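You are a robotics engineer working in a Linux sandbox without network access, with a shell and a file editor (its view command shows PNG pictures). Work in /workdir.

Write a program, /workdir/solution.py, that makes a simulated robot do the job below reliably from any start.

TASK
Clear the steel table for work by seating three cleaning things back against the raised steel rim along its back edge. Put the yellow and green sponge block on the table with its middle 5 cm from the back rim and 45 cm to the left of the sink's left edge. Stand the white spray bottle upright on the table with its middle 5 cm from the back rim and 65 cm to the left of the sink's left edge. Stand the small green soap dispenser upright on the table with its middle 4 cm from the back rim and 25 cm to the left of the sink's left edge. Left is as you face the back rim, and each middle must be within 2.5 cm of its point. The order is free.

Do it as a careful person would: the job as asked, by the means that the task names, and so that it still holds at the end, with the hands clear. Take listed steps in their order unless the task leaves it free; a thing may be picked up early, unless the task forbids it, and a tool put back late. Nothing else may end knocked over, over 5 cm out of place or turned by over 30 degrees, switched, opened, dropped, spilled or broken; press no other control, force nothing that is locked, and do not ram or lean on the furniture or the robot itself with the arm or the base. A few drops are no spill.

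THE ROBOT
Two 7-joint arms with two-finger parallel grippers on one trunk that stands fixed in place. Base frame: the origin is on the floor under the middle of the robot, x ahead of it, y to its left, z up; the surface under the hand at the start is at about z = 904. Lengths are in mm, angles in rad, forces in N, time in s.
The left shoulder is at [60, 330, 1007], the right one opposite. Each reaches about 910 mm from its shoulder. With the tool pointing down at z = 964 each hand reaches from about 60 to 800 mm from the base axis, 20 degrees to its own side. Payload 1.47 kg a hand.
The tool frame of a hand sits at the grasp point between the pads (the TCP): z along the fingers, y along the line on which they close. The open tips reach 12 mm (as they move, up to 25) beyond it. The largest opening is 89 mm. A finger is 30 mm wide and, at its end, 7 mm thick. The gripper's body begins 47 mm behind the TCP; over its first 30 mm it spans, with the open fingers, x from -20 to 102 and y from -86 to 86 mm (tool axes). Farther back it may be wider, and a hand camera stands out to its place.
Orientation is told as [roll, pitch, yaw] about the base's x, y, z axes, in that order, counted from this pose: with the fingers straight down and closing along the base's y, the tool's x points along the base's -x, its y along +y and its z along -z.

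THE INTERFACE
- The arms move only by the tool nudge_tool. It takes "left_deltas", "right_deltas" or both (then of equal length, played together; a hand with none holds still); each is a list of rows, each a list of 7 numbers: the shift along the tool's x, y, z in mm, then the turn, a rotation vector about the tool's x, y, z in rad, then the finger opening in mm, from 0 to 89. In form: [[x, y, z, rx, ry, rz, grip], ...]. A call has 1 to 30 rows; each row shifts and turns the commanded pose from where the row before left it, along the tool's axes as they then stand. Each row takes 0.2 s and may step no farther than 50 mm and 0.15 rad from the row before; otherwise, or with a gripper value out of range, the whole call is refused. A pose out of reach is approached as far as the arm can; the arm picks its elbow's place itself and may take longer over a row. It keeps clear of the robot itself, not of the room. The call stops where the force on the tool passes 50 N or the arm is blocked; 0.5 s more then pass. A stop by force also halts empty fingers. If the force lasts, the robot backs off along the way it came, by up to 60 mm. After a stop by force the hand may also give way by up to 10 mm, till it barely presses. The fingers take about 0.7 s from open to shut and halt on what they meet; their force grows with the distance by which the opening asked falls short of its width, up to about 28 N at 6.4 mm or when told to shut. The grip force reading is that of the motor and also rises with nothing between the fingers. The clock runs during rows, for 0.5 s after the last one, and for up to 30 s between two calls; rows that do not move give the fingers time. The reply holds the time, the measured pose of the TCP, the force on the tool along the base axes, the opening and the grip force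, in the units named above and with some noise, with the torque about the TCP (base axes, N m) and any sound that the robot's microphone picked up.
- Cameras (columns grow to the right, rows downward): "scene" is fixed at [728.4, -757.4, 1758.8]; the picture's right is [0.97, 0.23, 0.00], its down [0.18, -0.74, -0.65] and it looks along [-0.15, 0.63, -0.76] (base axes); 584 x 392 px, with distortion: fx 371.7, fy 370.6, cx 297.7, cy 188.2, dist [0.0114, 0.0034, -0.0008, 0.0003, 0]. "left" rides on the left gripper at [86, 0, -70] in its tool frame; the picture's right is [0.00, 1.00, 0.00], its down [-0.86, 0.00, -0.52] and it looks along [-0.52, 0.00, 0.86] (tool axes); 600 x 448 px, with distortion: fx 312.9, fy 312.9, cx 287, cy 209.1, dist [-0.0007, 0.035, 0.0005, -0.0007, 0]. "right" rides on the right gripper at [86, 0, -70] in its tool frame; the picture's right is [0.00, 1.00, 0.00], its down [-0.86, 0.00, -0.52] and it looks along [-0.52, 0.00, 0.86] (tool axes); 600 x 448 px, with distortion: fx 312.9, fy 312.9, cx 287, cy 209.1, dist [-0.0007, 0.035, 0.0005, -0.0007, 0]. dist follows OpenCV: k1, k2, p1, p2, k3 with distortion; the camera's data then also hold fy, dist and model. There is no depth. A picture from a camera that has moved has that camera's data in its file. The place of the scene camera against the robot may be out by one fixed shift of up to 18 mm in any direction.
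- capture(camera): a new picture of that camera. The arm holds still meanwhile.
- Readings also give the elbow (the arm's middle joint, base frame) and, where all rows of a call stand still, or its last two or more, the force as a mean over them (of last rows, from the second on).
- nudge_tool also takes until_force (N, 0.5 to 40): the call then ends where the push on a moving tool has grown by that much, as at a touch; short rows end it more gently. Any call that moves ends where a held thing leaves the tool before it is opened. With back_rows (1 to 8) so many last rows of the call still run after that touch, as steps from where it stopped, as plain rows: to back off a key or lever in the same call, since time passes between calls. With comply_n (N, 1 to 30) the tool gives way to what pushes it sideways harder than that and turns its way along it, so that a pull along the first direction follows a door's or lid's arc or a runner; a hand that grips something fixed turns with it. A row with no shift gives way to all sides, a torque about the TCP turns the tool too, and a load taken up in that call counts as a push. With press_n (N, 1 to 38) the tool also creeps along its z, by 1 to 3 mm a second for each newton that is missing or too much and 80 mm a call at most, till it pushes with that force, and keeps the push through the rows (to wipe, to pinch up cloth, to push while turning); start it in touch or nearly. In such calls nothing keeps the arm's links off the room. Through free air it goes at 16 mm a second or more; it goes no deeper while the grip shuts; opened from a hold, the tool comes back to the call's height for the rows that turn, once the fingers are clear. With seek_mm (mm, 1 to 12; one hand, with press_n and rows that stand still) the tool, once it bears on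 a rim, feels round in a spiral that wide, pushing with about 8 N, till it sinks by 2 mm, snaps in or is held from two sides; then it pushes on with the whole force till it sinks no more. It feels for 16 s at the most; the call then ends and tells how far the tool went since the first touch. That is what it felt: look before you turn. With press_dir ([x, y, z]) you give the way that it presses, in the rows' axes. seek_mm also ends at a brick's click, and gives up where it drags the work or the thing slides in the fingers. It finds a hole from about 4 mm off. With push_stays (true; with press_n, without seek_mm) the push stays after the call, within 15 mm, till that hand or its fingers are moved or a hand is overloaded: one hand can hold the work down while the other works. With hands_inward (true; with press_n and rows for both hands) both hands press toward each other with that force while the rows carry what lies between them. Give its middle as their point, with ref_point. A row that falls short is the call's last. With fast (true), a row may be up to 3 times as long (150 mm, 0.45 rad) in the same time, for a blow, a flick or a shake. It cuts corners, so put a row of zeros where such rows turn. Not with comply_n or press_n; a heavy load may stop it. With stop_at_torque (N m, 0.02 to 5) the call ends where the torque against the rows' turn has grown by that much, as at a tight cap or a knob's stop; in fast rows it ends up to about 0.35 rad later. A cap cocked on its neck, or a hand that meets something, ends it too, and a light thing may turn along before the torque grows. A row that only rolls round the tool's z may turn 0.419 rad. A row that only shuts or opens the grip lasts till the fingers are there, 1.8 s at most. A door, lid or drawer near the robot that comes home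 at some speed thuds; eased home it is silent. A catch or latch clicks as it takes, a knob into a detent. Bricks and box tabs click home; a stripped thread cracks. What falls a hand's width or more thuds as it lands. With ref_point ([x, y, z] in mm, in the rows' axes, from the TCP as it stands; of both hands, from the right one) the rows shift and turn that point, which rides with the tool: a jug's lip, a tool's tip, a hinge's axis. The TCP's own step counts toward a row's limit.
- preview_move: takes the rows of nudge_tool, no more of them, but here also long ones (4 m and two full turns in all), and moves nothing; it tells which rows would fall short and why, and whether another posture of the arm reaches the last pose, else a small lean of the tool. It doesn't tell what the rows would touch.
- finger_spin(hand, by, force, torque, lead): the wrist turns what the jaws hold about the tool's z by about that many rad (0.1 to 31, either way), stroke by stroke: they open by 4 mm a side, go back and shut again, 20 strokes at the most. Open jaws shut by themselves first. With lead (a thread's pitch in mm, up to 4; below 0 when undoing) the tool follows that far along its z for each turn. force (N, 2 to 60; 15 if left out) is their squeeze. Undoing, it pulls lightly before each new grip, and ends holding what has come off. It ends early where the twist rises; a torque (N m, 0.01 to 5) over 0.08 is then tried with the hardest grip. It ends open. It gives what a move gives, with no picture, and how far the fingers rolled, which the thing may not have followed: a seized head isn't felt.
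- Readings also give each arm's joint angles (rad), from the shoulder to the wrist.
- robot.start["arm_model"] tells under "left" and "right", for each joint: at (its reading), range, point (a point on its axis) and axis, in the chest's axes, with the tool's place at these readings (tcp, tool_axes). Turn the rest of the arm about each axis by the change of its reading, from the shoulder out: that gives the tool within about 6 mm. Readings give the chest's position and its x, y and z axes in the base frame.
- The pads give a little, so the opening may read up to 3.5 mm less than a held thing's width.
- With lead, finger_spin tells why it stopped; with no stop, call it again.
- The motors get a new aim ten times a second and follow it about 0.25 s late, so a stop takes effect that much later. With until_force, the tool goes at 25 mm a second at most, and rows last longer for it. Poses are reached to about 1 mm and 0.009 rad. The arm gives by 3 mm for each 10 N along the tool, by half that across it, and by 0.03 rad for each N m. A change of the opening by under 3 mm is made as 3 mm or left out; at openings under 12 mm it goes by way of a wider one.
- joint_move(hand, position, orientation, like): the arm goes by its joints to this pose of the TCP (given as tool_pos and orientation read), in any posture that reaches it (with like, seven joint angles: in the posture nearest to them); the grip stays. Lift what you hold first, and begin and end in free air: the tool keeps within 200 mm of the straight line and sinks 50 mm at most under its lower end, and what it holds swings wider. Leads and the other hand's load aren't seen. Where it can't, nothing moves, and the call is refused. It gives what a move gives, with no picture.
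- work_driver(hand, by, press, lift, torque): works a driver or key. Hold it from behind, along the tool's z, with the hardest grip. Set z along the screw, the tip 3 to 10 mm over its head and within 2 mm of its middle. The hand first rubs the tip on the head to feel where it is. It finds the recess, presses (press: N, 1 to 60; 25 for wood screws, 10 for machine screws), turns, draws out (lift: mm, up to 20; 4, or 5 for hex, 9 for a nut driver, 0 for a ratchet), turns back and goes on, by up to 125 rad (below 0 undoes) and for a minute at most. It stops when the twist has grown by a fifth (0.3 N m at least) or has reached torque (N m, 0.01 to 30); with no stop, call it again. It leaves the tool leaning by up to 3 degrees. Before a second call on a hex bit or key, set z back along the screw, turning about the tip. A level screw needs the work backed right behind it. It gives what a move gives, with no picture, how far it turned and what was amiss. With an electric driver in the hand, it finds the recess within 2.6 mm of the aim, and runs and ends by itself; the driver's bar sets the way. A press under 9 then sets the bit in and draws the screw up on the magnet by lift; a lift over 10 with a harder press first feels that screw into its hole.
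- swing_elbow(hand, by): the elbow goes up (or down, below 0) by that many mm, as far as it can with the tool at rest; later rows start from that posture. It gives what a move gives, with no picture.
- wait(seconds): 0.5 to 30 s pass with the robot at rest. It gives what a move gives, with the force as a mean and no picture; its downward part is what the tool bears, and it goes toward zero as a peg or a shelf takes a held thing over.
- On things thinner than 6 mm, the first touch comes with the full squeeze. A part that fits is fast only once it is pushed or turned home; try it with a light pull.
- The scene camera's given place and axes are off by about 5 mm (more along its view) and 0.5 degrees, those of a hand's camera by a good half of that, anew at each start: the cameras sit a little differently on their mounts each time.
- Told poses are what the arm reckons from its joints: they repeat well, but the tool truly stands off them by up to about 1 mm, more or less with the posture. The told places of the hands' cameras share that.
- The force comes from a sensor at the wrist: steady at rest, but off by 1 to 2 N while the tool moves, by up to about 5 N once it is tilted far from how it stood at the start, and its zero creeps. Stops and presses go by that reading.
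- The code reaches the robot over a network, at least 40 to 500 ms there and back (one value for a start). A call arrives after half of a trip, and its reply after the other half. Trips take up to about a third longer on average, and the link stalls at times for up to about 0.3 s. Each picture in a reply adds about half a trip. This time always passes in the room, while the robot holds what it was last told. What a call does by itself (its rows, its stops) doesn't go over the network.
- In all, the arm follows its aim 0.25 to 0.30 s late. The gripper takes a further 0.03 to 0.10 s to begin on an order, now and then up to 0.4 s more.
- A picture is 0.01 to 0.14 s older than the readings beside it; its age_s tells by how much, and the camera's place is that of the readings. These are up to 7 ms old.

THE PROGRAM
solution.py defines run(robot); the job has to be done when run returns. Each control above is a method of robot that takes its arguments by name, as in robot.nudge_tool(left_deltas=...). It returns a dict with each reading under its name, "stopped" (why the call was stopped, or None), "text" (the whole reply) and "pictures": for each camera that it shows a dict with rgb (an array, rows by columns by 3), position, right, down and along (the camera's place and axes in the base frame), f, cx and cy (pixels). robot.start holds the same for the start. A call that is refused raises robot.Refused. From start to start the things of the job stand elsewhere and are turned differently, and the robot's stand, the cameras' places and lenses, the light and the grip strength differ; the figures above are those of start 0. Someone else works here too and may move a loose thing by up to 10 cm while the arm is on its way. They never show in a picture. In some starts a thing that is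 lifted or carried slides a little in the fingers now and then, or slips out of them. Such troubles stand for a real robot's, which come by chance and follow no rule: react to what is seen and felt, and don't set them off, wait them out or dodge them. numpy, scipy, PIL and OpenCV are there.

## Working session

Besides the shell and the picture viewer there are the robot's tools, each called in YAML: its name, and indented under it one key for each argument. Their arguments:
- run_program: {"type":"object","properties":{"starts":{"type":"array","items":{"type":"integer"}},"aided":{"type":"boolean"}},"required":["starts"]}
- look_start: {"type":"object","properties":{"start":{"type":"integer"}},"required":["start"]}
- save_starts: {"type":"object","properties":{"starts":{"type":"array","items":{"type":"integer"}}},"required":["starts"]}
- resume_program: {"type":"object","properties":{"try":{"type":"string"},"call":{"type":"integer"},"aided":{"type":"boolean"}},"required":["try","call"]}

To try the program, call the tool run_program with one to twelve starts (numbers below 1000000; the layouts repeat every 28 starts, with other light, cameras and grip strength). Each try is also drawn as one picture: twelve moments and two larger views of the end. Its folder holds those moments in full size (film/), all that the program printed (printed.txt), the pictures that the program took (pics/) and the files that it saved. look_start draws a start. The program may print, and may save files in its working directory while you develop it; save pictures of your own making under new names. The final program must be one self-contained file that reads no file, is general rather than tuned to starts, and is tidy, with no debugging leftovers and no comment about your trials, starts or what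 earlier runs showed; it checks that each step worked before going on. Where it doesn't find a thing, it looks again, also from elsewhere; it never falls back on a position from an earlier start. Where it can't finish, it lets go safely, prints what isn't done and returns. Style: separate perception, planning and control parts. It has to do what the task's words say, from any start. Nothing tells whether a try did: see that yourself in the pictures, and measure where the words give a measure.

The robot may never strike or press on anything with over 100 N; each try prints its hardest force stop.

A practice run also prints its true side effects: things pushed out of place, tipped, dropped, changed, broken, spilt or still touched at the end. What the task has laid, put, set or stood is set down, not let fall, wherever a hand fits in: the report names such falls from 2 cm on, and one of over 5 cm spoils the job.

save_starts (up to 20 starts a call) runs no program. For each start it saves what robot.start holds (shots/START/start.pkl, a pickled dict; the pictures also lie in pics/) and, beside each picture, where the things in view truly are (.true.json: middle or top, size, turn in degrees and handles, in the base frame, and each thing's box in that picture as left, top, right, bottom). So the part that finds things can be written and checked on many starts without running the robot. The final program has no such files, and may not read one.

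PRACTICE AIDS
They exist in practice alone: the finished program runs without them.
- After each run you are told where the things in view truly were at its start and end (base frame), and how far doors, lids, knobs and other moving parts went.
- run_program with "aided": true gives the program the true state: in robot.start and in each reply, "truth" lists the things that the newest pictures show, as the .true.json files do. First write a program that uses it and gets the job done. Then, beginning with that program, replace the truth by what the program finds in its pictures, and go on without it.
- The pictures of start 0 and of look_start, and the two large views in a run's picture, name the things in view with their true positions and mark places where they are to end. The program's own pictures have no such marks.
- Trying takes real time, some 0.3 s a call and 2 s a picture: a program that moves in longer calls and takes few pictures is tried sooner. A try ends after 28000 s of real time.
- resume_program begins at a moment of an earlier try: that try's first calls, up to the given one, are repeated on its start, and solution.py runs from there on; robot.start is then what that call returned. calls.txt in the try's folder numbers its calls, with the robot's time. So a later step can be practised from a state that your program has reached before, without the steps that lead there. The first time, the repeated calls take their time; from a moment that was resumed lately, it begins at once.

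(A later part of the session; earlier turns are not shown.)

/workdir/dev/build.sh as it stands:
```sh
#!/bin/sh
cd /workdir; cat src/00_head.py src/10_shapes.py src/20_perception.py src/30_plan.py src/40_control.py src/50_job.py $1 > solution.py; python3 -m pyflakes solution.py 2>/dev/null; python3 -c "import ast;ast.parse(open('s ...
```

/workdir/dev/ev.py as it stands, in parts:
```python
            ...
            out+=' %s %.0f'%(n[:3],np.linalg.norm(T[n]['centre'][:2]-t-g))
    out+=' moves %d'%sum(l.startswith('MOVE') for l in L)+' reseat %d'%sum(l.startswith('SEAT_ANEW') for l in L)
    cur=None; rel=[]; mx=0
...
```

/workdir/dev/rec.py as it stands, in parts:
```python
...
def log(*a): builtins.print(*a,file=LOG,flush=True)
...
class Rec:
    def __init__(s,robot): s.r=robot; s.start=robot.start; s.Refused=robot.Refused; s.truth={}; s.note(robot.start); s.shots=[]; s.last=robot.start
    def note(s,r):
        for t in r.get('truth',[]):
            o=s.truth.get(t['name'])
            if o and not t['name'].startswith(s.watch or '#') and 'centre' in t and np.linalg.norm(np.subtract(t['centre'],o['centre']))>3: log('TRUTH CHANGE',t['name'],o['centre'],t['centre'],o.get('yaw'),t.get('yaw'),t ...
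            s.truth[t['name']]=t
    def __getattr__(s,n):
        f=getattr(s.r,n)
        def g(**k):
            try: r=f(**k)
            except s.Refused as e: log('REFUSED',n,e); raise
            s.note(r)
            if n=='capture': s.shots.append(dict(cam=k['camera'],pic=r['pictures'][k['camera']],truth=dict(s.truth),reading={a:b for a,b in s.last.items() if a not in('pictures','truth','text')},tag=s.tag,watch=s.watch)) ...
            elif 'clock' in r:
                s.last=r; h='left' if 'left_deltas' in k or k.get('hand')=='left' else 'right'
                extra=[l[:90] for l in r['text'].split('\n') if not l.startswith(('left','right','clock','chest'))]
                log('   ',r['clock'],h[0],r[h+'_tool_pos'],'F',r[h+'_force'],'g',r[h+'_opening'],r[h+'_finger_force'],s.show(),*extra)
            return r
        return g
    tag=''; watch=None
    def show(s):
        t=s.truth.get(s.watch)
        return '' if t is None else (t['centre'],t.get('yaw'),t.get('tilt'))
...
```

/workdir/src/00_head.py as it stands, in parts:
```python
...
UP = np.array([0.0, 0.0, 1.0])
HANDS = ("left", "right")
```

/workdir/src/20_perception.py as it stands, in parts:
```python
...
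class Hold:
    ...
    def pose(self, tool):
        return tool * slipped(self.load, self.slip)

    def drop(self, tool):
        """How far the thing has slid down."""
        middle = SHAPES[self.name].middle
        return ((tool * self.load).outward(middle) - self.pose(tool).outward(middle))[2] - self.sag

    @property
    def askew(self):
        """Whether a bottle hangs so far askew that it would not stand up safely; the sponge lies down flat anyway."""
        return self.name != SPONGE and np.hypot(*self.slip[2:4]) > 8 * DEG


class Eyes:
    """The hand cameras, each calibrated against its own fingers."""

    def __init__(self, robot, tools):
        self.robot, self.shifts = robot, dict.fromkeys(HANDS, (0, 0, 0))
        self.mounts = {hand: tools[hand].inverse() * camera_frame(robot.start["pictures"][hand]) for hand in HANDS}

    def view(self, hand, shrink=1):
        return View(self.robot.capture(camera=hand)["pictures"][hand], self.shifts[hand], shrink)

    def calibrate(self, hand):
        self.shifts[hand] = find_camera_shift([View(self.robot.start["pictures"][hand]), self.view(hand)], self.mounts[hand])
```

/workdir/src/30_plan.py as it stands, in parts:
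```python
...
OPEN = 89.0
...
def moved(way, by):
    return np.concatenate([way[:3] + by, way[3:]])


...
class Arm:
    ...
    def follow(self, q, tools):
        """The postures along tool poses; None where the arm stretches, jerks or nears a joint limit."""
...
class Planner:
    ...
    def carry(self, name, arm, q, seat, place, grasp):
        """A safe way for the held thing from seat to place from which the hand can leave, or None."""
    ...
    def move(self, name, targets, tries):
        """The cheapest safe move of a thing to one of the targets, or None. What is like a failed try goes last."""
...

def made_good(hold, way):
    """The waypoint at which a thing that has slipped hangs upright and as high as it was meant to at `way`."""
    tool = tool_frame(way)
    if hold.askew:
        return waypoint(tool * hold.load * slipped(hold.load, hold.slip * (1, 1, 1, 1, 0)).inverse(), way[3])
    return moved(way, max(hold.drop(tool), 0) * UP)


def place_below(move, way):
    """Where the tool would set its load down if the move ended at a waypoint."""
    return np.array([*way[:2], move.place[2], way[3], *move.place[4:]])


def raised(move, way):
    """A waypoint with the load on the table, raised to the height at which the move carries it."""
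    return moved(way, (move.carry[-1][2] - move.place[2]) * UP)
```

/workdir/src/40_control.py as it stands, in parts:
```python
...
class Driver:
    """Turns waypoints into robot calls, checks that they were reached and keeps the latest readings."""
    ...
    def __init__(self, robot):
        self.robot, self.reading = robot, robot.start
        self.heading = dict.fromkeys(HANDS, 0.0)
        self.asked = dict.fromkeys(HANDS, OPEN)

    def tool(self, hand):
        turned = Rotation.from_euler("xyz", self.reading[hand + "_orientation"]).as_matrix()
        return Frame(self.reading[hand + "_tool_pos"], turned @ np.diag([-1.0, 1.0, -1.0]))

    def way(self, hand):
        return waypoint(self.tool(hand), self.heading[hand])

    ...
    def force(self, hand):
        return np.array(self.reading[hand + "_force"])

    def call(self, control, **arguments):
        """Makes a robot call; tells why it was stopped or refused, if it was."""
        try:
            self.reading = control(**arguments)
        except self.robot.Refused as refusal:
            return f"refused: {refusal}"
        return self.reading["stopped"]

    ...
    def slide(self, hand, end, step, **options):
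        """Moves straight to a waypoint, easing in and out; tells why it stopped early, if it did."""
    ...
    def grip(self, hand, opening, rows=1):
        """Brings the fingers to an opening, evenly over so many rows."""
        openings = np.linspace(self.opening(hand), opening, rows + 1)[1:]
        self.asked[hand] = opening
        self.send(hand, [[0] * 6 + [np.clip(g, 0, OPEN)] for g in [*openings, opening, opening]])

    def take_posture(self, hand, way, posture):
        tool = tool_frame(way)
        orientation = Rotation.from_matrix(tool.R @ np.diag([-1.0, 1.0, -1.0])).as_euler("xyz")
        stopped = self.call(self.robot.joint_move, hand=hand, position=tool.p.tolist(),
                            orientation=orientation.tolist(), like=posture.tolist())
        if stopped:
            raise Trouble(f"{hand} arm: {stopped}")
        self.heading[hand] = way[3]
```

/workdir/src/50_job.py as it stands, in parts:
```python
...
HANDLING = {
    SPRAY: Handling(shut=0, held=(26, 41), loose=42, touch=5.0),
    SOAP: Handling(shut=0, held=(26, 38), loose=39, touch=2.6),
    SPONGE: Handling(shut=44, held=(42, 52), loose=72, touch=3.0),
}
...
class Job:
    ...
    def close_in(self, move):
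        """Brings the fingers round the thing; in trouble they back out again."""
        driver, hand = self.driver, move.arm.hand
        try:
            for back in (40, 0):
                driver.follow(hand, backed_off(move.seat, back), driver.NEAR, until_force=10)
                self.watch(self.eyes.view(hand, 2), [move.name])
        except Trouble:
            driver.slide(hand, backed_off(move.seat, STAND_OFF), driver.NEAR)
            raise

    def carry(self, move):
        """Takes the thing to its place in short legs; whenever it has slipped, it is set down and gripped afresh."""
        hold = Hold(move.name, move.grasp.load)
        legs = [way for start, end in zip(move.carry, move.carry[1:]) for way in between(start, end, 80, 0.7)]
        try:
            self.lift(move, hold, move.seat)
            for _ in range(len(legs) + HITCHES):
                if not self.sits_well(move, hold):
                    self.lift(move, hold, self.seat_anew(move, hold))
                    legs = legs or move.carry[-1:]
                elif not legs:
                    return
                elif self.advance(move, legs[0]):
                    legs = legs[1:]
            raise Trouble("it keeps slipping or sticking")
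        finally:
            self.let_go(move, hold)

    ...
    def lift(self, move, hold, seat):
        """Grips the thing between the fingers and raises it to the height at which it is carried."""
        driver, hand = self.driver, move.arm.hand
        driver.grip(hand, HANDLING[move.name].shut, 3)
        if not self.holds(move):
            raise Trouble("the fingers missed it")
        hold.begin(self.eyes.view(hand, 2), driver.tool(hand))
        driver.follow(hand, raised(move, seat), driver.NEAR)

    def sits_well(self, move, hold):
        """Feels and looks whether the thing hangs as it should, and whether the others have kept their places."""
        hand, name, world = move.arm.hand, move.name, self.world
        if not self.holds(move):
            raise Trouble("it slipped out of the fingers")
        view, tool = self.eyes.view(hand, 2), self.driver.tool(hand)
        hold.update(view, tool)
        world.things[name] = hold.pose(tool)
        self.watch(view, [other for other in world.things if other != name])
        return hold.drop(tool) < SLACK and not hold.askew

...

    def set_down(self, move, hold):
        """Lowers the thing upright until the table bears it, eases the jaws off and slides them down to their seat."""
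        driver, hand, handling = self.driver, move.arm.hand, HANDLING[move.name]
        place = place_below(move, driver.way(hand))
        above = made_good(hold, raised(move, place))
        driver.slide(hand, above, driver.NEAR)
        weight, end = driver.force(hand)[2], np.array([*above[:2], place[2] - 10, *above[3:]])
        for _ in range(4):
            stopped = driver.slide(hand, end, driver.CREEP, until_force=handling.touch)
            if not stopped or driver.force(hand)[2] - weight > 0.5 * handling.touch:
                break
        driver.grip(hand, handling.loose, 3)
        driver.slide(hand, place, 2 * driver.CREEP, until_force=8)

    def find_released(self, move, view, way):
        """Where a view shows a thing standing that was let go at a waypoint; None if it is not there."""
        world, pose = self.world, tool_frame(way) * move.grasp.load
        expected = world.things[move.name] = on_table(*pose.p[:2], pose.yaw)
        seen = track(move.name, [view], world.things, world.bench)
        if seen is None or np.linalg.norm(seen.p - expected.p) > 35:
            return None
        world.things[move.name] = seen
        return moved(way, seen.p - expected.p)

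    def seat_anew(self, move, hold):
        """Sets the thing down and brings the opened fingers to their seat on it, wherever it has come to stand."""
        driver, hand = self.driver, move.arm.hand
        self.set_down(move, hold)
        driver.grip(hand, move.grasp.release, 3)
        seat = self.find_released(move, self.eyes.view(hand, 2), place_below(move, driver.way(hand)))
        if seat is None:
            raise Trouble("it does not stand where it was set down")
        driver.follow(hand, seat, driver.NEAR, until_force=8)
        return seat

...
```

View /workdir/v/a.png

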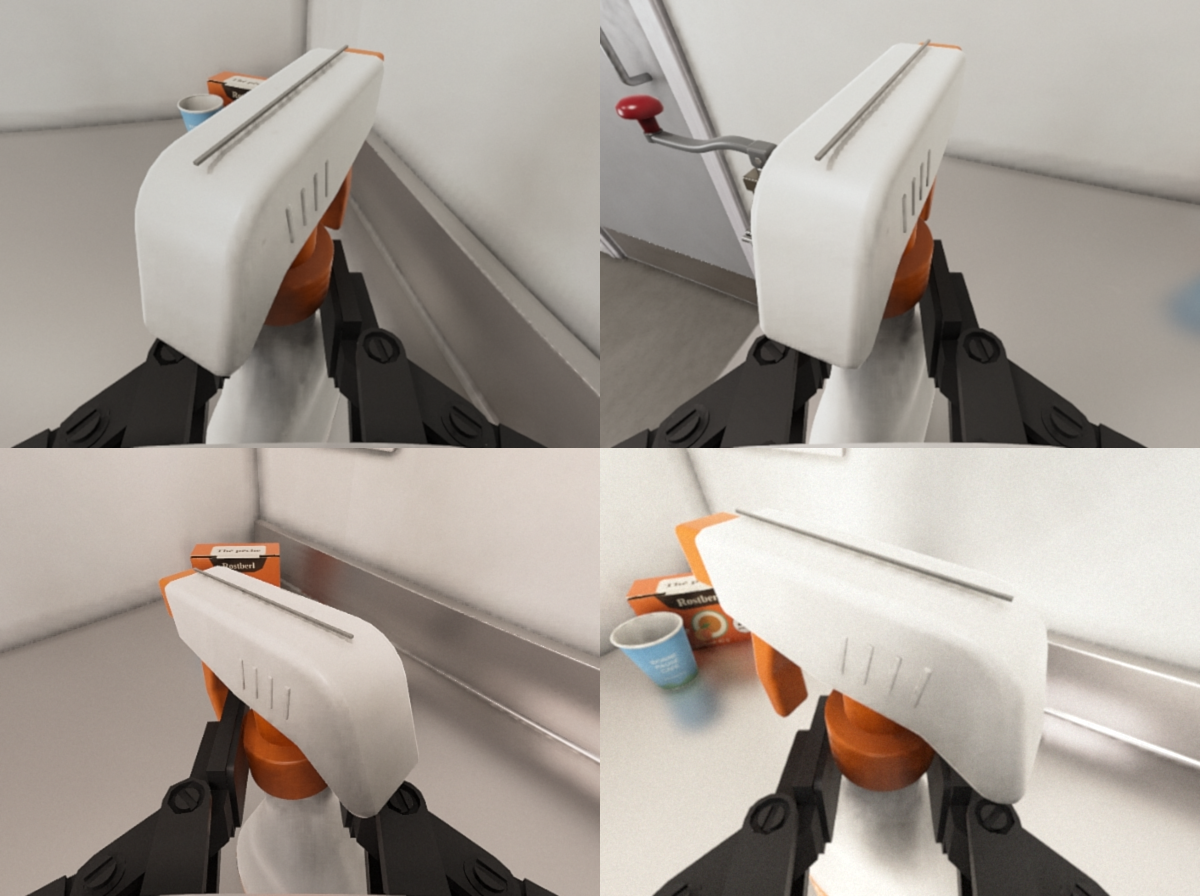

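```bash
cd /workdir && python3 - <<'E'
p='src/20_perception.py'; s=open(p).read()
old=s[s.index('''
    @property
    def askew(self):'''):s.index('''

class Eyes:''')]
s=s.replace(old,''); open(p,'w').write(s)

p='src/30_plan.py'; s=open(p).read()
old=s[s.index('def made_good('):s.index('def place_below(')]
s=s.replace(old,'')
old=s[s.index('\n\ndef raised('):]
s=s.replace(old,''); open(p,'w').write(s)

p='src/40_control.py'; s=open(p).read()
s=s.replace('''        self.asked = dict.fromkeys(HANDS, OPEN)
''','''        self.asked = dict.fromkeys(HANDS, OPEN)
        self.zero = dict.fromkeys(HANDS, np.zeros(3))
''')
s=s.replace('''        return np.array(self.reading[hand + "_force"])
''','''        return self.reading[hand + "_force"] - self.tool(hand).R @ self.zero[hand]

    def tare(self, hand):
        """Takes what the hand feels now as no force."""
        self.call(self.robot.wait, seconds=0.5)
        self.zero[hand] = self.tool(hand).R.T @ self.reading[hand + "_force"]
''')
s=s.replace('''    def take_posture(self''','''    def lower(self, hand, floor, touch):
        """Creeps down until the force has grown by `touch`, to the height `floor` at most."""
        end, before = self.way(hand), self.force(hand)[2]
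        end[2] = floor
        for _ in range(4):
            stopped = self.slide(hand, end, self.CREEP, until_force=touch)
            if not stopped or self.force(hand)[2] - before > 0.5 * touch:
                return

    def give_way(self, hand):
        """Steps aside from what leans on the hand, until it stands by itself."""
        for _ in range(5):
            push = self.force(hand) * (1, 1, 0)
            if np.linalg.norm(push) < 0.8:
                return
            self.slide(hand, moved(self.way(hand), 6 * push / np.linalg.norm(push)), 2 * self.CREEP, until_force=5)
            self.call(self.robot.wait, seconds=0.5)

    def take_posture(self''')
open(p,'w').write(s)

p='src/50_job.py'; s=open(p).read()
old=s[s.index('    def set_down(self, move, hold):'):s.index('    def find_released(')]
new='''    def set_down(self, move):
        """Lowers the thing until the table bears it, eases the jaws off and frees them from it."""
        driver, hand, handling = self.driver, move.arm.hand, HANDLING[move.name]
        place = place_below(move, driver.way(hand))
        driver.lower(hand, place[2] - 10, handling.touch)
        driver.grip(hand, handling.loose, 3)
        driver.slide(hand, place, 2 * driver.CREEP, until_force=8)
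        driver.grip(hand, move.grasp.release, 3)
        driver.give_way(hand)

'''
s=s.replace(old,new)
s=s.replace('''        self.set_down(move, hold)
        driver.grip(hand, move.grasp.release, 3)
''','''        self.set_down(move)
''').replace('self.set_down(move, hold)','self.set_down(move)').replace('self.seat_anew(move, hold)','self.seat_anew(move)').replace('def seat_anew(self, move, hold)','def seat_anew(self, move)')
s=s.replace("driver.follow(hand, raised(move, seat), driver.NEAR)","driver.follow(hand, moved(seat, (move.carry[-1][2] - move.place[2]) * UP), driver.NEAR)")
s=s.replace(" and not hold.askew","")
s=s.replace('''        driver, hand = self.driver, move.arm.hand
        try:
            for back in (40, 0):''','''        driver, hand = self.driver, move.arm.hand
        driver.tare(hand)
        try:
            for back in (40, 0):''')
open(p,'w').write(s)

p='dev/rec.py'; s=open(p).read()
s=s.replace("s.last=r; h='left' if 'left_deltas' in k or k.get('hand')=='left' else 'right'","s.last=r; h=s.h=s.h if n=='wait' else 'left' if 'left_deltas' in k or k.get('hand')=='left' else 'right'").replace("tag=''; watch=None","tag=''; watch=None; h='left'")
s+='''
_gw=Driver.give_way
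def gw(self,hand):
    log('   give_way',self.force(hand)); _gw(self,hand)
Driver.give_way=gw
'''
open(p,'w').write(s)
E
sed -i "s/out+=' moves %d'/out+=' push %s'%[round(float(np.hypot(*map(float,l.split('[')[1].strip(' ]').split()[:2]))),1) for l in L if 'give_way' in l]+' moves %d'/" dev/ev.py
dev/build.sh dev/rec.py
```

```text
1579 solution.py
```

run_program:
  starts: [41,49,50,51,52,53,54,55,56,57,58,59]
  aided: true

```text
start 41: the program ran to its end; ended at 286 s after 146 calls; force stops 0; side effects: none; picture: runs/019_start41/film.png
truly, at the start (base frame, mm): sponge middle [442.0, -45.0, 920.0]; steel table top top [540.0, 80.0, 904.0], turned -90.0 degrees; spray bottle middle [532.0, 379.0, 1039.0], turned -90.0 degrees; soap dispenser middle [532.0, -298.0, 972.0], turned -90.0 degrees; soap dispenser pump middle [532.0, -288.0, 1062.0], slid to -0.0 (shut 0.0, open 13.0); spray bottle trigger middle [532.0, 416.0, 1129.0], turned to -0.0 degrees (shut 0.0, open 20.0); red jar lid middle [448.0, 327.0, 907.0], turned -90.0 degrees
truly, at the end (base frame, mm): sponge middle [827.0, 63.0, 920.0]; steel table top top [540.0, 80.0, 904.0], turned -90.0 degrees; spray bottle middle [830.0, 261.0, 1039.0], turned -98.0 degrees; soap dispenser middle [843.0, -139.0, 972.0], turned -90.0 degrees
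truly, parts that move: soap dispenser pump slides from 0 (shut) to 13 (open) mm: -0 at the start, -0 to -0 on the way, -0 at the end; spray bottle trigger turns from 0 (shut) to 20 (open) degrees: -0 at the start, -0 to -0 on the way, -0 at the end; tap spout turns from 0 (shut) to 140 (open) degrees: 0 at the start, 0 to 0 on the way, 0 at the end; tap lever turns from 0 (shut) to 42 (open) degrees: 0 at the start, 0 to 0 on the way, 0 at the end; tap temperature knob turns from 0 (shut) to 90 (open) degrees: -0 at the start, -0 to -0 on the way, -0 at the end

start 49: the program ran to its end; ended at 262 s after 150 calls; force stops 0; side effects: none; picture: runs/019_start49/film.png
truly, at the start (base frame, mm): sponge middle [601.0, -54.0, 920.0]; steel table top top [490.0, -70.0, 904.0], turned -90.0 degrees; spray bottle middle [576.0, 369.0, 1039.0], turned -90.0 degrees; soap dispenser middle [367.0, -80.0, 972.0], turned -90.0 degrees; soap dispenser pump middle [367.0, -70.0, 1062.0], slid to -0.0 (shut 0.0, open 13.0); spray bottle trigger middle [576.0, 405.0, 1129.0], turned to -0.0 degrees (shut 0.0, open 20.0)
truly, at the end (base frame, mm): sponge middle [775.0, -90.0, 920.0]; steel table top top [490.0, -70.0, 904.0], turned -90.0 degrees; spray bottle middle [782.0, 109.0, 1039.0], turned -100.0 degrees; soap dispenser middle [789.0, -292.0, 972.0], turned -133.0 degrees
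truly, parts that move: soap dispenser pump slides from 0 (shut) to 13 (open) mm: -0 at the start, -0 to -0 on the way, -0 at the end; spray bottle trigger turns from 0 (shut) to 20 (open) degrees: -0 at the start, -0 to -0 on the way, -0 at the end; tea box lid turns from 0 (shut) to 105 (open) degrees: 2.9 at the start, 2.9 to 2.9 on the way, 2.9 at the end

start 50: the program ran to its end; ended at 387 s after 163 calls; force stops 0; side effects: none; picture: runs/019_start50/film.png
truly, at the start (base frame, mm): sponge middle [428.0, -172.0, 920.0]; steel table top top [590.0, -70.0, 904.0], turned -90.0 degrees; spray bottle middle [493.0, 77.0, 1039.0], turned -90.0 degrees; soap dispenser middle [522.0, -216.0, 972.0], turned -90.0 degrees; soap dispenser pump middle [522.0, -206.0, 1062.0], slid to -0.0 (shut 0.0, open 13.0); spray bottle trigger middle [493.0, 113.0, 1129.0], turned to -0.0 degrees (shut 0.0, open 20.0); red jar lid middle [304.0, 250.0, 907.0], turned -90.0 degrees
truly, at the end (base frame, mm): sponge middle [877.0, -87.0, 920.0]; steel table top top [590.0, -70.0, 904.0], turned -90.0 degrees; spray bottle middle [882.0, 110.0, 1039.0], turned -110.0 degrees; soap dispenser middle [893.0, -287.0, 972.0], turned -120.0 degrees
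truly, parts that move: soap dispenser pump slides from 0 (shut) to 13 (open) mm: -0 at the start, -0 to -0 on the way, -0 at the end; spray bottle trigger turns from 0 (shut) to 20 (open) degrees: -0 at the start, -0 to -0 on the way, -0 at the end; tap spout turns from 0 (shut) to 140 (open) degrees: 0 at the start, 0 to 0 on the way, 0 at the end

start 51: the program ran to its end; ended at 336 s after 152 calls; force stops 0; side effects: none; picture: runs/019_start51/film.png
truly, at the start (base frame, mm): sponge middle [316.0, 136.0, 920.0]; steel table top top [490.0, -70.0, 904.0], turned -90.0 degrees; spray bottle middle [499.0, 350.0, 1039.0], turned -90.0 degrees; soap dispenser middle [291.0, -182.0, 972.0], turned -90.0 degrees; soap dispenser pump middle [291.0, -172.0, 1062.0], slid to -0.0 (shut 0.0, open 13.0); spray bottle trigger middle [499.0, 386.0, 1129.0], turned to -0.0 degrees (shut 0.0, open 20.0); red jar lid middle [398.0, 285.0, 907.0], turned -90.0 degrees
truly, at the end (base frame, mm): sponge middle [774.0, -91.0, 920.0]; steel table top top [490.0, -70.0, 904.0], turned -90.0 degrees; spray bottle middle [780.0, 103.0, 1039.0], turned -100.0 degrees; soap dispenser middle [790.0, -291.0, 972.0], turned -133.0 degrees
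truly, parts that move: soap dispenser pump slides from 0 (shut) to 13 (open) mm: -0 at the start, -0 to -0 on the way, -0 at the end; spray bottle trigger turns from 0 (shut) to 20 (open) degrees: -0 at the start, -0 to -0 on the way, -0 at the end; tea box lid turns from 0 (shut) to 105 (open) degrees: 2.9 at the start, 2.9 to 2.9 on the way, 2.9 at the end; tap spout turns from 0 (shut) to 140 (open) degrees: 0 at the start, 0 to 0 on the way, 0 at the end; can opener head slides from 0 (shut) to 100 (open) mm: -0 at the start, -0 to -0 on the way, -0 at the end

start 52: the program ran to its end; ended at 653 s after 300 calls; force stops 0; side effects: spray tipped; spray was dropped, not set down; picture: runs/019_start52/film.png
truly, at the start (base frame, mm): sponge middle [442.0, -296.0, 920.0]; steel table top top [490.0, -70.0, 904.0], turned -90.0 degrees; spray bottle middle [618.0, -37.0, 1039.0], turned -90.0 degrees; soap dispenser middle [703.0, -259.0, 972.0], turned -90.0 degrees; red jar lid middle [446.0, 250.0, 907.0], turned -90.0 degrees; soap dispenser pump middle [703.0, -249.0, 1062.0], slid to -0.0 (shut 0.0, open 13.0)
truly, at the end (base frame, mm): sponge middle [775.0, -89.0, 920.0]; steel table top top [490.0, -70.0, 904.0], turned -90.0 degrees; spray bottle middle [552.0, 598.0, 931.0], turned -20.0 degrees; soap dispenser middle [792.0, -291.0, 972.0], turned -89.0 degrees
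truly, parts that move: soap dispenser pump slides from 0 (shut) to 13 (open) mm: -0 at the start, -0 to -0 on the way, -0 at the end; spray bottle trigger turns from 0 (shut) to 20 (open) degrees: -0 at the start, -0 to -0 on the way, -0 at the end
Starting over with the spray bottle: it slipped out of the fingers.
Not done: the spray bottle was not found standing on the table.

start 53: the program ran to its end; ended at 312 s after 162 calls; force stops 0; side effects: none; picture: runs/019_start53/film.png
truly, at the start (base frame, mm): sponge middle [598.0, -69.0, 920.0]; steel table top top [540.0, 80.0, 904.0], turned -90.0 degrees; spray bottle middle [677.0, 110.0, 1039.0], turned -90.0 degrees; soap dispenser middle [322.0, -75.0, 972.0], turned -90.0 degrees; soap dispenser pump middle [322.0, -65.0, 1062.0], slid to -0.0 (shut 0.0, open 13.0); red jar lid middle [448.0, 349.0, 907.0], turned -90.0 degrees; spray bottle trigger middle [677.0, 147.0, 1129.0], turned to -0.0 degrees (shut 0.0, open 20.0)
truly, at the end (base frame, mm): sponge middle [826.0, 62.0, 920.0]; steel table top top [540.0, 80.0, 904.0], turned -90.0 degrees; spray bottle middle [833.0, 259.0, 1039.0], turned -90.0 degrees; soap dispenser middle [844.0, -136.0, 972.0], turned -91.0 degrees
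truly, parts that move: soap dispenser pump slides from 0 (shut) to 13 (open) mm: -0 at the start, -0 to -0 on the way, -0 at the end; spray bottle trigger turns from 0 (shut) to 20 (open) degrees: -0 at the start, -0 to -0 on the way, -0 at the end; tap spout turns from 0 (shut) to 140 (open) degrees: 0 at the start, 0 to 0 on the way, 0 at the end

start 54: the program ran to its end; ended at 263 s after 157 calls; force stops 0; side effects: none; picture: runs/019_start54/film.png
truly, at the start (base frame, mm): sponge middle [558.0, 37.0, 920.0]; steel table top top [490.0, -20.0, 904.0], turned -90.0 degrees; spray bottle middle [449.0, -58.0, 1039.0], turned -90.0 degrees; soap dispenser middle [425.0, -209.0, 972.0], turned -90.0 degrees; soap dispenser pump middle [425.0, -199.0, 1062.0], slid to -0.0 (shut 0.0, open 13.0); spray bottle trigger middle [449.0, -21.0, 1129.0], turned to -0.0 degrees (shut 0.0, open 20.0); red jar lid middle [333.0, 300.0, 907.0], turned -90.0 degrees
truly, at the end (base frame, mm): sponge middle [772.0, -41.0, 920.0]; steel table top top [490.0, -20.0, 904.0], turned -90.0 degrees; spray bottle middle [782.0, 161.0, 1039.0], turned -96.0 degrees; soap dispenser middle [791.0, -241.0, 972.0], turned -111.0 degrees
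truly, parts that move: soap dispenser pump slides from 0 (shut) to 13 (open) mm: -0 at the start, -0 to -0 on the way, -0 at the end; spray bottle trigger turns from 0 (shut) to 20 (open) degrees: -0 at the start, -0 to -0 on the way, -0 at the end; tap spout turns from 0 (shut) to 140 (open) degrees: 0 at the start, 0 to 0 on the way, 0 at the end

start 55: the program ran to its end; ended at 357 s after 161 calls; force stops 0; side effects: none; picture: runs/019_start55/film.png
truly, at the start (base frame, mm): sponge middle [311.0, 182.0, 920.0]; steel table top top [490.0, -70.0, 904.0], turned -90.0 degrees; spray bottle middle [546.0, 222.0, 1039.0], turned -90.0 degrees; soap dispenser middle [314.0, -401.0, 972.0], turned -90.0 degrees; soap dispenser pump middle [314.0, -391.0, 1062.0], slid to -0.0 (shut 0.0, open 13.0); spray bottle trigger middle [546.0, 259.0, 1129.0], turned to -0.0 degrees (shut 0.0, open 20.0)
truly, at the end (base frame, mm): sponge middle [771.0, -87.0, 920.0]; steel table top top [490.0, -70.0, 904.0], turned -90.0 degrees; spray bottle middle [778.0, 111.0, 1039.0], turned -91.0 degrees; soap dispenser middle [789.0, -290.0, 972.0], turned -93.0 degrees
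truly, parts that move: soap dispenser pump slides from 0 (shut) to 13 (open) mm: -0 at the start, -0 to -0 on the way, -0 at the end; spray bottle trigger turns from 0 (shut) to 20 (open) degrees: -0 at the start, -0 to -0 on the way, -0 at the end; tap spout turns from 0 (shut) to 140 (open) degrees: 0 at the start, 0 to 0 on the way, 0 at the end; can opener head slides from 0 (shut) to 100 (open) mm: -0 at the start, -0 to -0 on the way, -0 at the end; can opener crank turns from 0 (shut) to 360 (open) degrees: 0 at the start, 0 to 0 on the way, 0 at the end

start 56: the program ran to its end; ended at 284 s after 155 calls; force stops 0; side effects: none; picture: runs/019_start56/film.png
truly, at the start (base frame, mm): sponge middle [615.0, -109.0, 920.0]; steel table top top [540.0, -20.0, 904.0], turned -90.0 degrees; spray bottle middle [506.0, 178.0, 1039.0], turned -90.0 degrees; soap dispenser middle [461.0, -301.0, 972.0], turned -90.0 degrees; soap dispenser pump middle [461.0, -291.0, 1062.0], slid to -0.0 (shut 0.0, open 13.0); spray bottle trigger middle [506.0, 214.0, 1129.0], turned to -0.0 degrees (shut 0.0, open 20.0)
truly, at the end (base frame, mm): sponge middle [817.0, -26.0, 920.0]; steel table top top [540.0, -20.0, 904.0], turned -90.0 degrees; spray bottle middle [829.0, 160.0, 1039.0], turned -110.0 degrees; soap dispenser middle [844.0, -239.0, 972.0], turned -112.0 degrees
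truly, parts that move: soap dispenser pump slides from 0 (shut) to 13 (open) mm: -0 at the start, -0 to -0 on the way, -0 at the end; spray bottle trigger turns from 0 (shut) to 20 (open) degrees: -0 at the start, -0 to -0 on the way, -0 at the end; tap spout turns from 0 (shut) to 140 (open) degrees: 0 at the start, 0 to 0 on the way, 0 at the end

start 57: the program ran to its end; ended at 357 s after 173 calls; force stops 0; side effects: none; picture: runs/019_start57/film.png
truly, at the start (base frame, mm): sponge middle [355.0, 91.0, 920.0]; steel table top top [490.0, 30.0, 904.0], turned -90.0 degrees; spray bottle middle [202.0, 270.0, 1039.0], turned -90.0 degrees; soap dispenser middle [233.0, -33.0, 972.0], turned -90.0 degrees; soap dispenser pump middle [233.0, -23.0, 1062.0], slid to -0.0 (shut 0.0, open 13.0); red jar lid middle [398.0, 418.0, 907.0], turned -90.0 degrees
truly, at the end (base frame, mm): sponge middle [773.0, 11.0, 920.0]; steel table top top [490.0, 30.0, 904.0], turned -90.0 degrees; spray bottle middle [778.0, 209.0, 1039.0], turned -140.0 degrees; soap dispenser middle [790.0, -187.0, 972.0], turned 98.0 degrees
truly, parts that move: soap dispenser pump slides from 0 (shut) to 13 (open) mm: -0 at the start, -0 to -0 on the way, -0 at the end; spray bottle trigger turns from 0 (shut) to 20 (open) degrees: -0 at the start, -0 to -0 on the way, -0 at the end; tap spout turns from 0 (shut) to 140 (open) degrees: 0 at the start, 0 to 0 on the way, 0 at the end; tap lever turns from 0 (shut) to 42 (open) degrees: 0 at the start, 0 to 0 on the way, 0 at the end; can opener head slides from 0 (shut) to 100 (open) mm: -0 at the start, -0 to -0 on the way, -0 at the end; can opener crank turns from 0 (shut) to 360 (open) degrees: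 0 at the start, 0 to 0 on the way, 0 at the end

start 58: the program ran to its end; ended at 322 s after 147 calls; force stops 0; side effects: none; picture: runs/019_start58/film.png
truly, at the start (base frame, mm): sponge middle [783.0, -123.0, 920.0]; steel table top top [590.0, 130.0, 904.0], turned -90.0 degrees; spray bottle middle [640.0, 240.0, 1039.0], turned -90.0 degrees; soap dispenser middle [497.0, 32.0, 972.0], turned -90.0 degrees; soap bottle cap middle [545.0, -780.0, 1156.0], turned -78.0 degrees; soap bottle flip lid middle [552.0, -815.0, 1165.0], turned to 152.0 degrees (shut 0.0, open 165.0); dish soap bottle middle [545.0, -780.0, 1029.0], turned -78.0 degrees; soap dispenser pump middle [497.0, 42.0, 1062.0], slid to -0.0 (shut 0.0, open 13.0); tap spout middle [732.0, -564.0, 1200.0], turned to 0.0 degrees (shut 0.0, open 140.0); tap lever middle [747.0, -555.0, 1003.0], turned to 0.0 degrees (shut 0.0, open 42.0); tap temperature knob middle [758.0, -603.0, 1003.0], turned to -0.0 degrees (shut 0.0, open 90.0); sink overflow tube middle [827.0, -543.0, 971.0], turned -76.0 degrees
truly, at the end (base frame, mm): sponge middle [868.0, 106.0, 920.0]; steel table top top [590.0, 130.0, 904.0], turned -90.0 degrees; spray bottle middle [879.0, 310.0, 1039.0], turned -89.0 degrees; soap dispenser middle [890.0, -92.0, 972.0], turned -90.0 degrees
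truly, parts that move: soap bottle flip lid turns from 0 (shut) to 165 (open) degrees: 152 at the start, 152 to 152 on the way, 152 at the end; soap dispenser pump slides from 0 (shut) to 13 (open) mm: -0 at the start, -0 to -0 on the way, -0 at the end; tap spout turns from 0 (shut) to 140 (open) degrees: 0 at the start, 0 to 0 on the way, 0 at the end; tap lever turns from 0 (shut) to 42 (open) degrees: 0 at the start, 0 to 0 on the way, 0 at the end; tap temperature knob turns from 0 (shut) to 90 (open) degrees: -0 at the start, -0 to -0 on the way, -0 at the end; spray bottle trigger turns from 0 (shut) to 20 (open) degrees: -0 at the start, -0 to -0 on the way, -0 at the end

start 59: the program ran to its end; ended at 336 s after 155 calls; force stops 0; side effects: none; picture: runs/019_start59/film.png
truly, at the start (base frame, mm): sponge middle [258.0, 418.0, 920.0]; steel table top top [490.0, 130.0, 904.0], turned -90.0 degrees; spray bottle middle [446.0, 463.0, 1039.0], turned -90.0 degrees; soap dispenser middle [534.0, 19.0, 972.0], turned -90.0 degrees; soap dispenser pump middle [534.0, 29.0, 1062.0], slid to -0.0 (shut 0.0, open 13.0)
truly, at the end (base frame, mm): sponge middle [770.0, 109.0, 920.0]; steel table top top [490.0, 130.0, 904.0], turned -90.0 degrees; spray bottle middle [778.0, 308.0, 1039.0], turned -110.0 degrees; soap dispenser middle [788.0, -90.0, 972.0], turned -88.0 degrees; tap spout middle [632.0, -564.0, 1200.0], turned to 0.0 degrees (shut 0.0, open 140.0)
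truly, parts that move: soap dispenser pump slides from 0 (shut) to 13 (open) mm: -0 at the start, -0 to -0 on the way, -0 at the end; tap spout turns from 0 (shut) to 140 (open) degrees: 0 at the start, 0 to 0 on the way, 0 at the end; spray bottle trigger turns from 0 (shut) to 20 (open) degrees: -0 at the start, -0 to -0 on the way, -0 at the end; silver roller arm slides from 0 (shut) to 3 (open) mm: -0 at the start, -0 to -0 on the way, -0 at the end; silver drive wheel turns from 0 (shut) to 360 (open) degrees: 0 at the start, 0 to 0 on the way, 0 at the end; can opener head slides from 0 (shut) to 100 (open) mm: -0 at the start, -0 to -0 on the way, -0 at the end; can opener crank turns from 0 (shut) to 360 (open) degrees: 0 at the start, 0 to 0 on the way, 0 at the end
```

```bash
cd /workdir && python3 dev/ev.py 'runs/019*'; awk '/^MOVE spray/{f=1} /^SURVEY/{f=0} f' runs/019_start52/log.txt | grep -v "track s[op][ao]" | cut -c1-230 | head -70; grep -n "SURVEY\|MOVE" runs/019_start52/log.txt | cut -c1-200
```

```text
019_start41 spr 1 soa 3 spo 4 push [0.3, 0.4, 0.4] moves 3 reseat 0 maxtilt 1
019_start49 spr 2 soa 2 spo 5 push [0.2, 0.7, 0.8] moves 3 reseat 0 maxtilt 0
019_start50 spr 2 soa 4 spo 4 push [0.9, 0.1, 0.7] moves 3 reseat 0 maxtilt 1
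019_start51 spr 7 soa 1 spo 6 push [0.0, 0.2, 0.1] moves 3 reseat 0 maxtilt 1
019_start52 spr 539 soa 2 spo 5 push [0.2, 0.8] moves 3 reseat 0 [slide spr 50] maxtilt 91
      PRINT Starting over with the spray bottle: it slipped out of the fingers.
      PRINT Not done: the spray bottle was not found standing on the table.
019_start53 spr 3 soa 6 spo 4 push [1.7, 0.4, 0.6] moves 3 reseat 0 maxtilt 1
019_start54 spr 2 soa 1 spo 8 push [0.9, 0.2, 0.2] moves 3 reseat 0 [slide soa 8] maxtilt 1
019_start55 spr 2 soa 1 spo 9 push [0.2, 0.3, 0.2, 0.5] moves 3 reseat 1 [slide soa 16] maxtilt 1
019_start56 spr 1 soa 4 spo 19 push [0.4, 0.7, 1.7] moves 3 reseat 0 maxtilt 1
019_start57 spr 2 soa 3 spo 7 push [0.6, 0.3, 0.1] moves 3 reseat 0 maxtilt 1
019_start58 spr 1 soa 2 spo 13 push [0.4, 1.0, 0.3] moves 3 reseat 0 maxtilt 1
019_start59 spr 3 soa 2 spo 10 push [0.4, 0.1, 0.3] moves 3 reseat 0 maxtilt 0
MOVE spray bottle left seat [ 610.7  -46.2 1100.9] [28.5  0.  80. ] place [ 773.4  100.4 1100.9] [30.  0. 80.] miss 0
    69.2 l [540.3, 165.5, 1275.2] F [-0.4, 0.9, -1.1] g 66.0 0.0 ([618.0, -37.0, 1039.0], -90.0, 0)
      shot 8 left approach
        track spr [1.8 0.6] -1
    72.8 l [537.8, -85.7, 1242.3] F [-0.2, 1.2, -1.8] g 66.0 0.1 ([618.0, -37.0, 1039.0], -90.0, 0)
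      shot 9 left approach
        track spr [2.6 2.6] 0
    74.8 l [537.0, -86.4, 1179.7] F [-0.6, 1.4, -1.6] g 66.0 0.1 ([618.0, -37.0, 1039.0], -90.0, 0)
      shot 10 left approach
        track spr [3.2 2.9] 0
    77.0 l [537.2, -85.7, 1115.4] F [0.1, 1.0, -1.7] g 66.0 0.0 ([618.0, -37.0, 1039.0], -90.0, 0)
      shot 11 left approach
        track spr [3.2 2.9] 0
    79.2 l [537.3, -85.6, 1115.7] F [-0.3, 0.9, -1.4] g 66.0 0.0 ([618.0, -37.0, 1039.0], -90.0, 0)
    82.1 l [577.0, -61.3, 1108.1] F [-0.4, 1.2, -1.7] g 66.0 0.0 ([618.0, -37.0, 1039.0], -90.0, 0)
      shot 12 left take
        track spr [3. 2.] 1
    85.3 l [610.8, -43.9, 1101.0] F [-0.9, 0.4, -0.8] g 66.0 0.1 ([619.0, -36.0, 1039.0], -90.0, 0)
      shot 13 left take
        track spr [3.3 2.5] 0
    88.2 l [611.8, -43.0, 1100.7] F [-0.4, 2.8, -1.2] g 32.4 23.3 ([618.0, -37.0, 1039.0], -91.0, 0)
      shot 14 left carry
        slip [ 1.  -5.  -2.2  0.   0. ] true rel [-59.3  -2.2  19.1] 0
    91.3 l [612.0, -42.5, 1127.9] F [0.3, 0.4, -9.3] g 34.0 1.8 ([611.0, -52.0, 1048.0], -87.0, 11)
    94.7 l [611.3, -42.7, 1127.7] F [-0.2, 0.9, -9.3] g 55.6 0.0 ([613.0, -61.0, 1048.0], -81.0, 12)
    98.2 l [537.8, -82.9, 1141.9] F [-0.1, 1.0, -9.4] g 55.6 0.0 ([540.0, -102.0, 1063.0], -81.0, 13)
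      shot 15 left let_go
        track spr [38.1  9.5] 81
        slip [-25.7   3.8  -9.8  -1.5  16.5] true rel [-78.9  18.    7.4] 13
    104.1 l [612.6, -42.7, 1128.6] F [0.0, 1.1, -9.4] g 55.6 0.1 ([615.0, -61.0, 1049.0], -81.0, 13)
    107.1 l [612.7, -42.7, 1128.3] F [-0.5, 0.4, -1.3] g 88.3 0.0 ([609.0, -44.0, 1045.0], -75.0, 15)
    110.6 l [538.5, -82.7, 1143.3] F [-0.2, 1.2, -9.5] g 88.3 0.1 ([522.0, -44.0, 1050.0], -62.0, 10)
      shot 16 left let_go
        track spr [18.8  2.4] -6
        slip None true rel [-90.9 -41.   20.5] 9
LET_GO cpu 2 bench [ 2.8 -0.7] 0.0 | spr [96.9 10.7] -30 miss 216 | soa [ 0.3 -1.5] -2 miss 94 | spo [ 1.2 -1.5] -1 miss 398 litter [[451.0, 251.0, 30.0, 8.0], [713.0, 337.0, 35.0, 30.0]]
PRINT Starting over with the spray bottle: it slipped out of the fingers.
    113.8 l [539.0, -84.2, 1243.8] F [-0.3, 1.0, -9.3] g 88.3 0.1 ([523.0, -46.0, 1150.0], -62.0, 10)
    117.7 l [399.1, 296.5, 1418.4] F [-0.1, 0.6, -0.9] g 88.8 0.1 ([554.0, 595.0, 947.0], -21.0, 84) heard: thud
    119.1 l [399.9, 297.1, 1414.0] F [-0.3, 0.5, -0.9] g 88.8 0.1 ([552.0, 598.0, 931.0], -20.0, 91)
      shot 17 left survey
      shot 18 right survey
        track spr None
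    124.2 l [329.4, 260.1, 1404.6] F [-0.1, -0.6, 0.4] g 88.8 0.0 
      shot 19 left survey
    128.3 l [400.6, 296.2, 1414.5] F [-0.6, 0.6, -0.7] g 88.8 0.0 
    129.4 l [400.4, 296.6, 1414.1] F [-0.4, 0.9, -0.9] g 88.8 0.0 
    132.8 r [330.1, -259.9, 1403.5] F [0.1, 0.2, 0.3] g 88.8 0.0 
      shot 20 right survey
    136.9 r [400.1, -297.2, 1415.3] F [0.0, 0.7, 0.0] g 88.8 0.0 
    138.0 r [400.2, -297.0, 1413.9] F [0.5, 0.3, -0.1] g 88.8 0.1 
        track spr None
    142.1 l [329.9, 360.8, 1404.3] F [0.0, 0.8, -1.1] g 88.8 0.1 
      shot 21 left survey
    145.8 l [400.4, 296.9, 1413.2] F [0.1, 1.0, -0.6] g 88.8 0.0 
    146.9 l [400.1, 296.8, 1413.4] F [0.1, 1.1, -1.0] g 88.8 0.0 
    149.0 r [399.6, -420.2, 1403.4] F [0.3, 0.5, -0.2] g 88.8 0.1 
      shot 22 right survey
    151.7 r [399.5, -296.4, 1415.1] F [0.2, 0.3, 0.1] g 88.8 0.0 
    152.7 r [399.7, -297.0, 1413.9] F [0.0, 0.1, 0.1] g 88.8 0.1 
    160.2 l [519.8, 379.6, 1404.7] F [-0.1, 0.0, 0.1] g 88.8 0.1 
      shot 23 left survey
    163.3 l [399.9, 296.2, 1413.1] F [0.1, 0.7, -0.8] g 88.8 0.2 
    164.4 l [400.5, 296.8, 1414.5] F [-0.1, 0.3, -0.6] g 88.8 0.0 
    167.0 r [518.8, -199.0, 1403.9] F [0.2, 0.2, -0.1] g 88.8 0.2 
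      shot 24 right survey
    170.1 r [400.9, -297.9, 1414.0] F [0.3, 0.5, 0.3] g 88.8 0.0 
    171.2 r [400.1, -296.9, 1414.0] F [0.4, 0.3, 0.1] g 88.8 0.0 
    181.1 l [300.0, 419.4, 1402.8] F [0.4, 0.6, -0.4] g 88.3 0.1 
      shot 25 left survey
28:SURVEY cpu 10 bench [ 2.8 -0.7] 0.0 | spr [ 2.2 -0.5] -2 miss 219 | soa [ 0.3 -1.5] -2 miss 94 | spo [ 1.2 -1.5] -1 miss 398 litter [[451.0, 251.0, 30.0, 8.0], [713.0, 337.0, 35.0, 30.0]]
29:MOVE spray bottle left seat [ 610.7  -46.2 1100.9] [28.5  0.  80. ] place [ 773.4  100.4 1100.9] [30.  0. 80.] miss 0
108:SURVEY cpu 23 bench [ 2.8 -0.7] 0.0 | spr None miss inf | soa [ 1.  -1.4] -2 miss 94 | spo [-0.1 -2.1] 0 miss 399 litter [[716.0, 337.0, 36.0, 30.0], [447.0, 245.0, 30.0, 8.0]]
109:MOVE soap dispenser right seat [ 693.8 -258.3 1034.8] [-11.5   0.   70. ] place [ 782.6 -288.9 1034.8] [-10.   0.  70.] miss 0
187:SURVEY cpu 18 bench [ 2.8 -0.7] 0.0 | spr None miss inf | soa [-0.8 -1.8] -1 miss 3 | spo [-0.1 -2.1] -1 miss 399 litter [[716.0, 336.0, 36.0, 30.0], [451.0, 251.0, 30.0, 8.0]]
188:MOVE sponge right seat [ 441.7 -304.   934.2] [88.5  0.  48. ] place [769.8 -90.7 934.2] [-0.  0. 48.] miss 7
295:SURVEY cpu 19 bench [ 2.8 -0.7] 0.0 | spr None miss inf | soa [-0.9 -1.7] -4 miss 3 | spo [ 2.1 -1.5] 0 miss 6 litter [[716.0, 337.0, 36.0, 30.0], [451.0, 251.0, 30.0, 8.0]]
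330:SURVEY cpu 18 bench [ 2.8 -0.7] 0.0 | spr None miss inf | soa [ 0.6 -1.9] -1 miss 2 | spo [ 2.1 -1.2] 0 miss 6 litter [[716.0, 337.0, 36.0, 30.0], [451.0, 251.0, 30.0, 8.0]]
365:SURVEY cpu 18 bench [ 2.8 -0.7] 0.0 | spr None miss inf | soa [-0.7 -1.4] -1 miss 2 | spo [ 1.9 -1.4] 0 miss 6 litter [[716.0, 337.0, 36.0, 30.0], [451.0, 251.0, 30.0, 8.0]]
```

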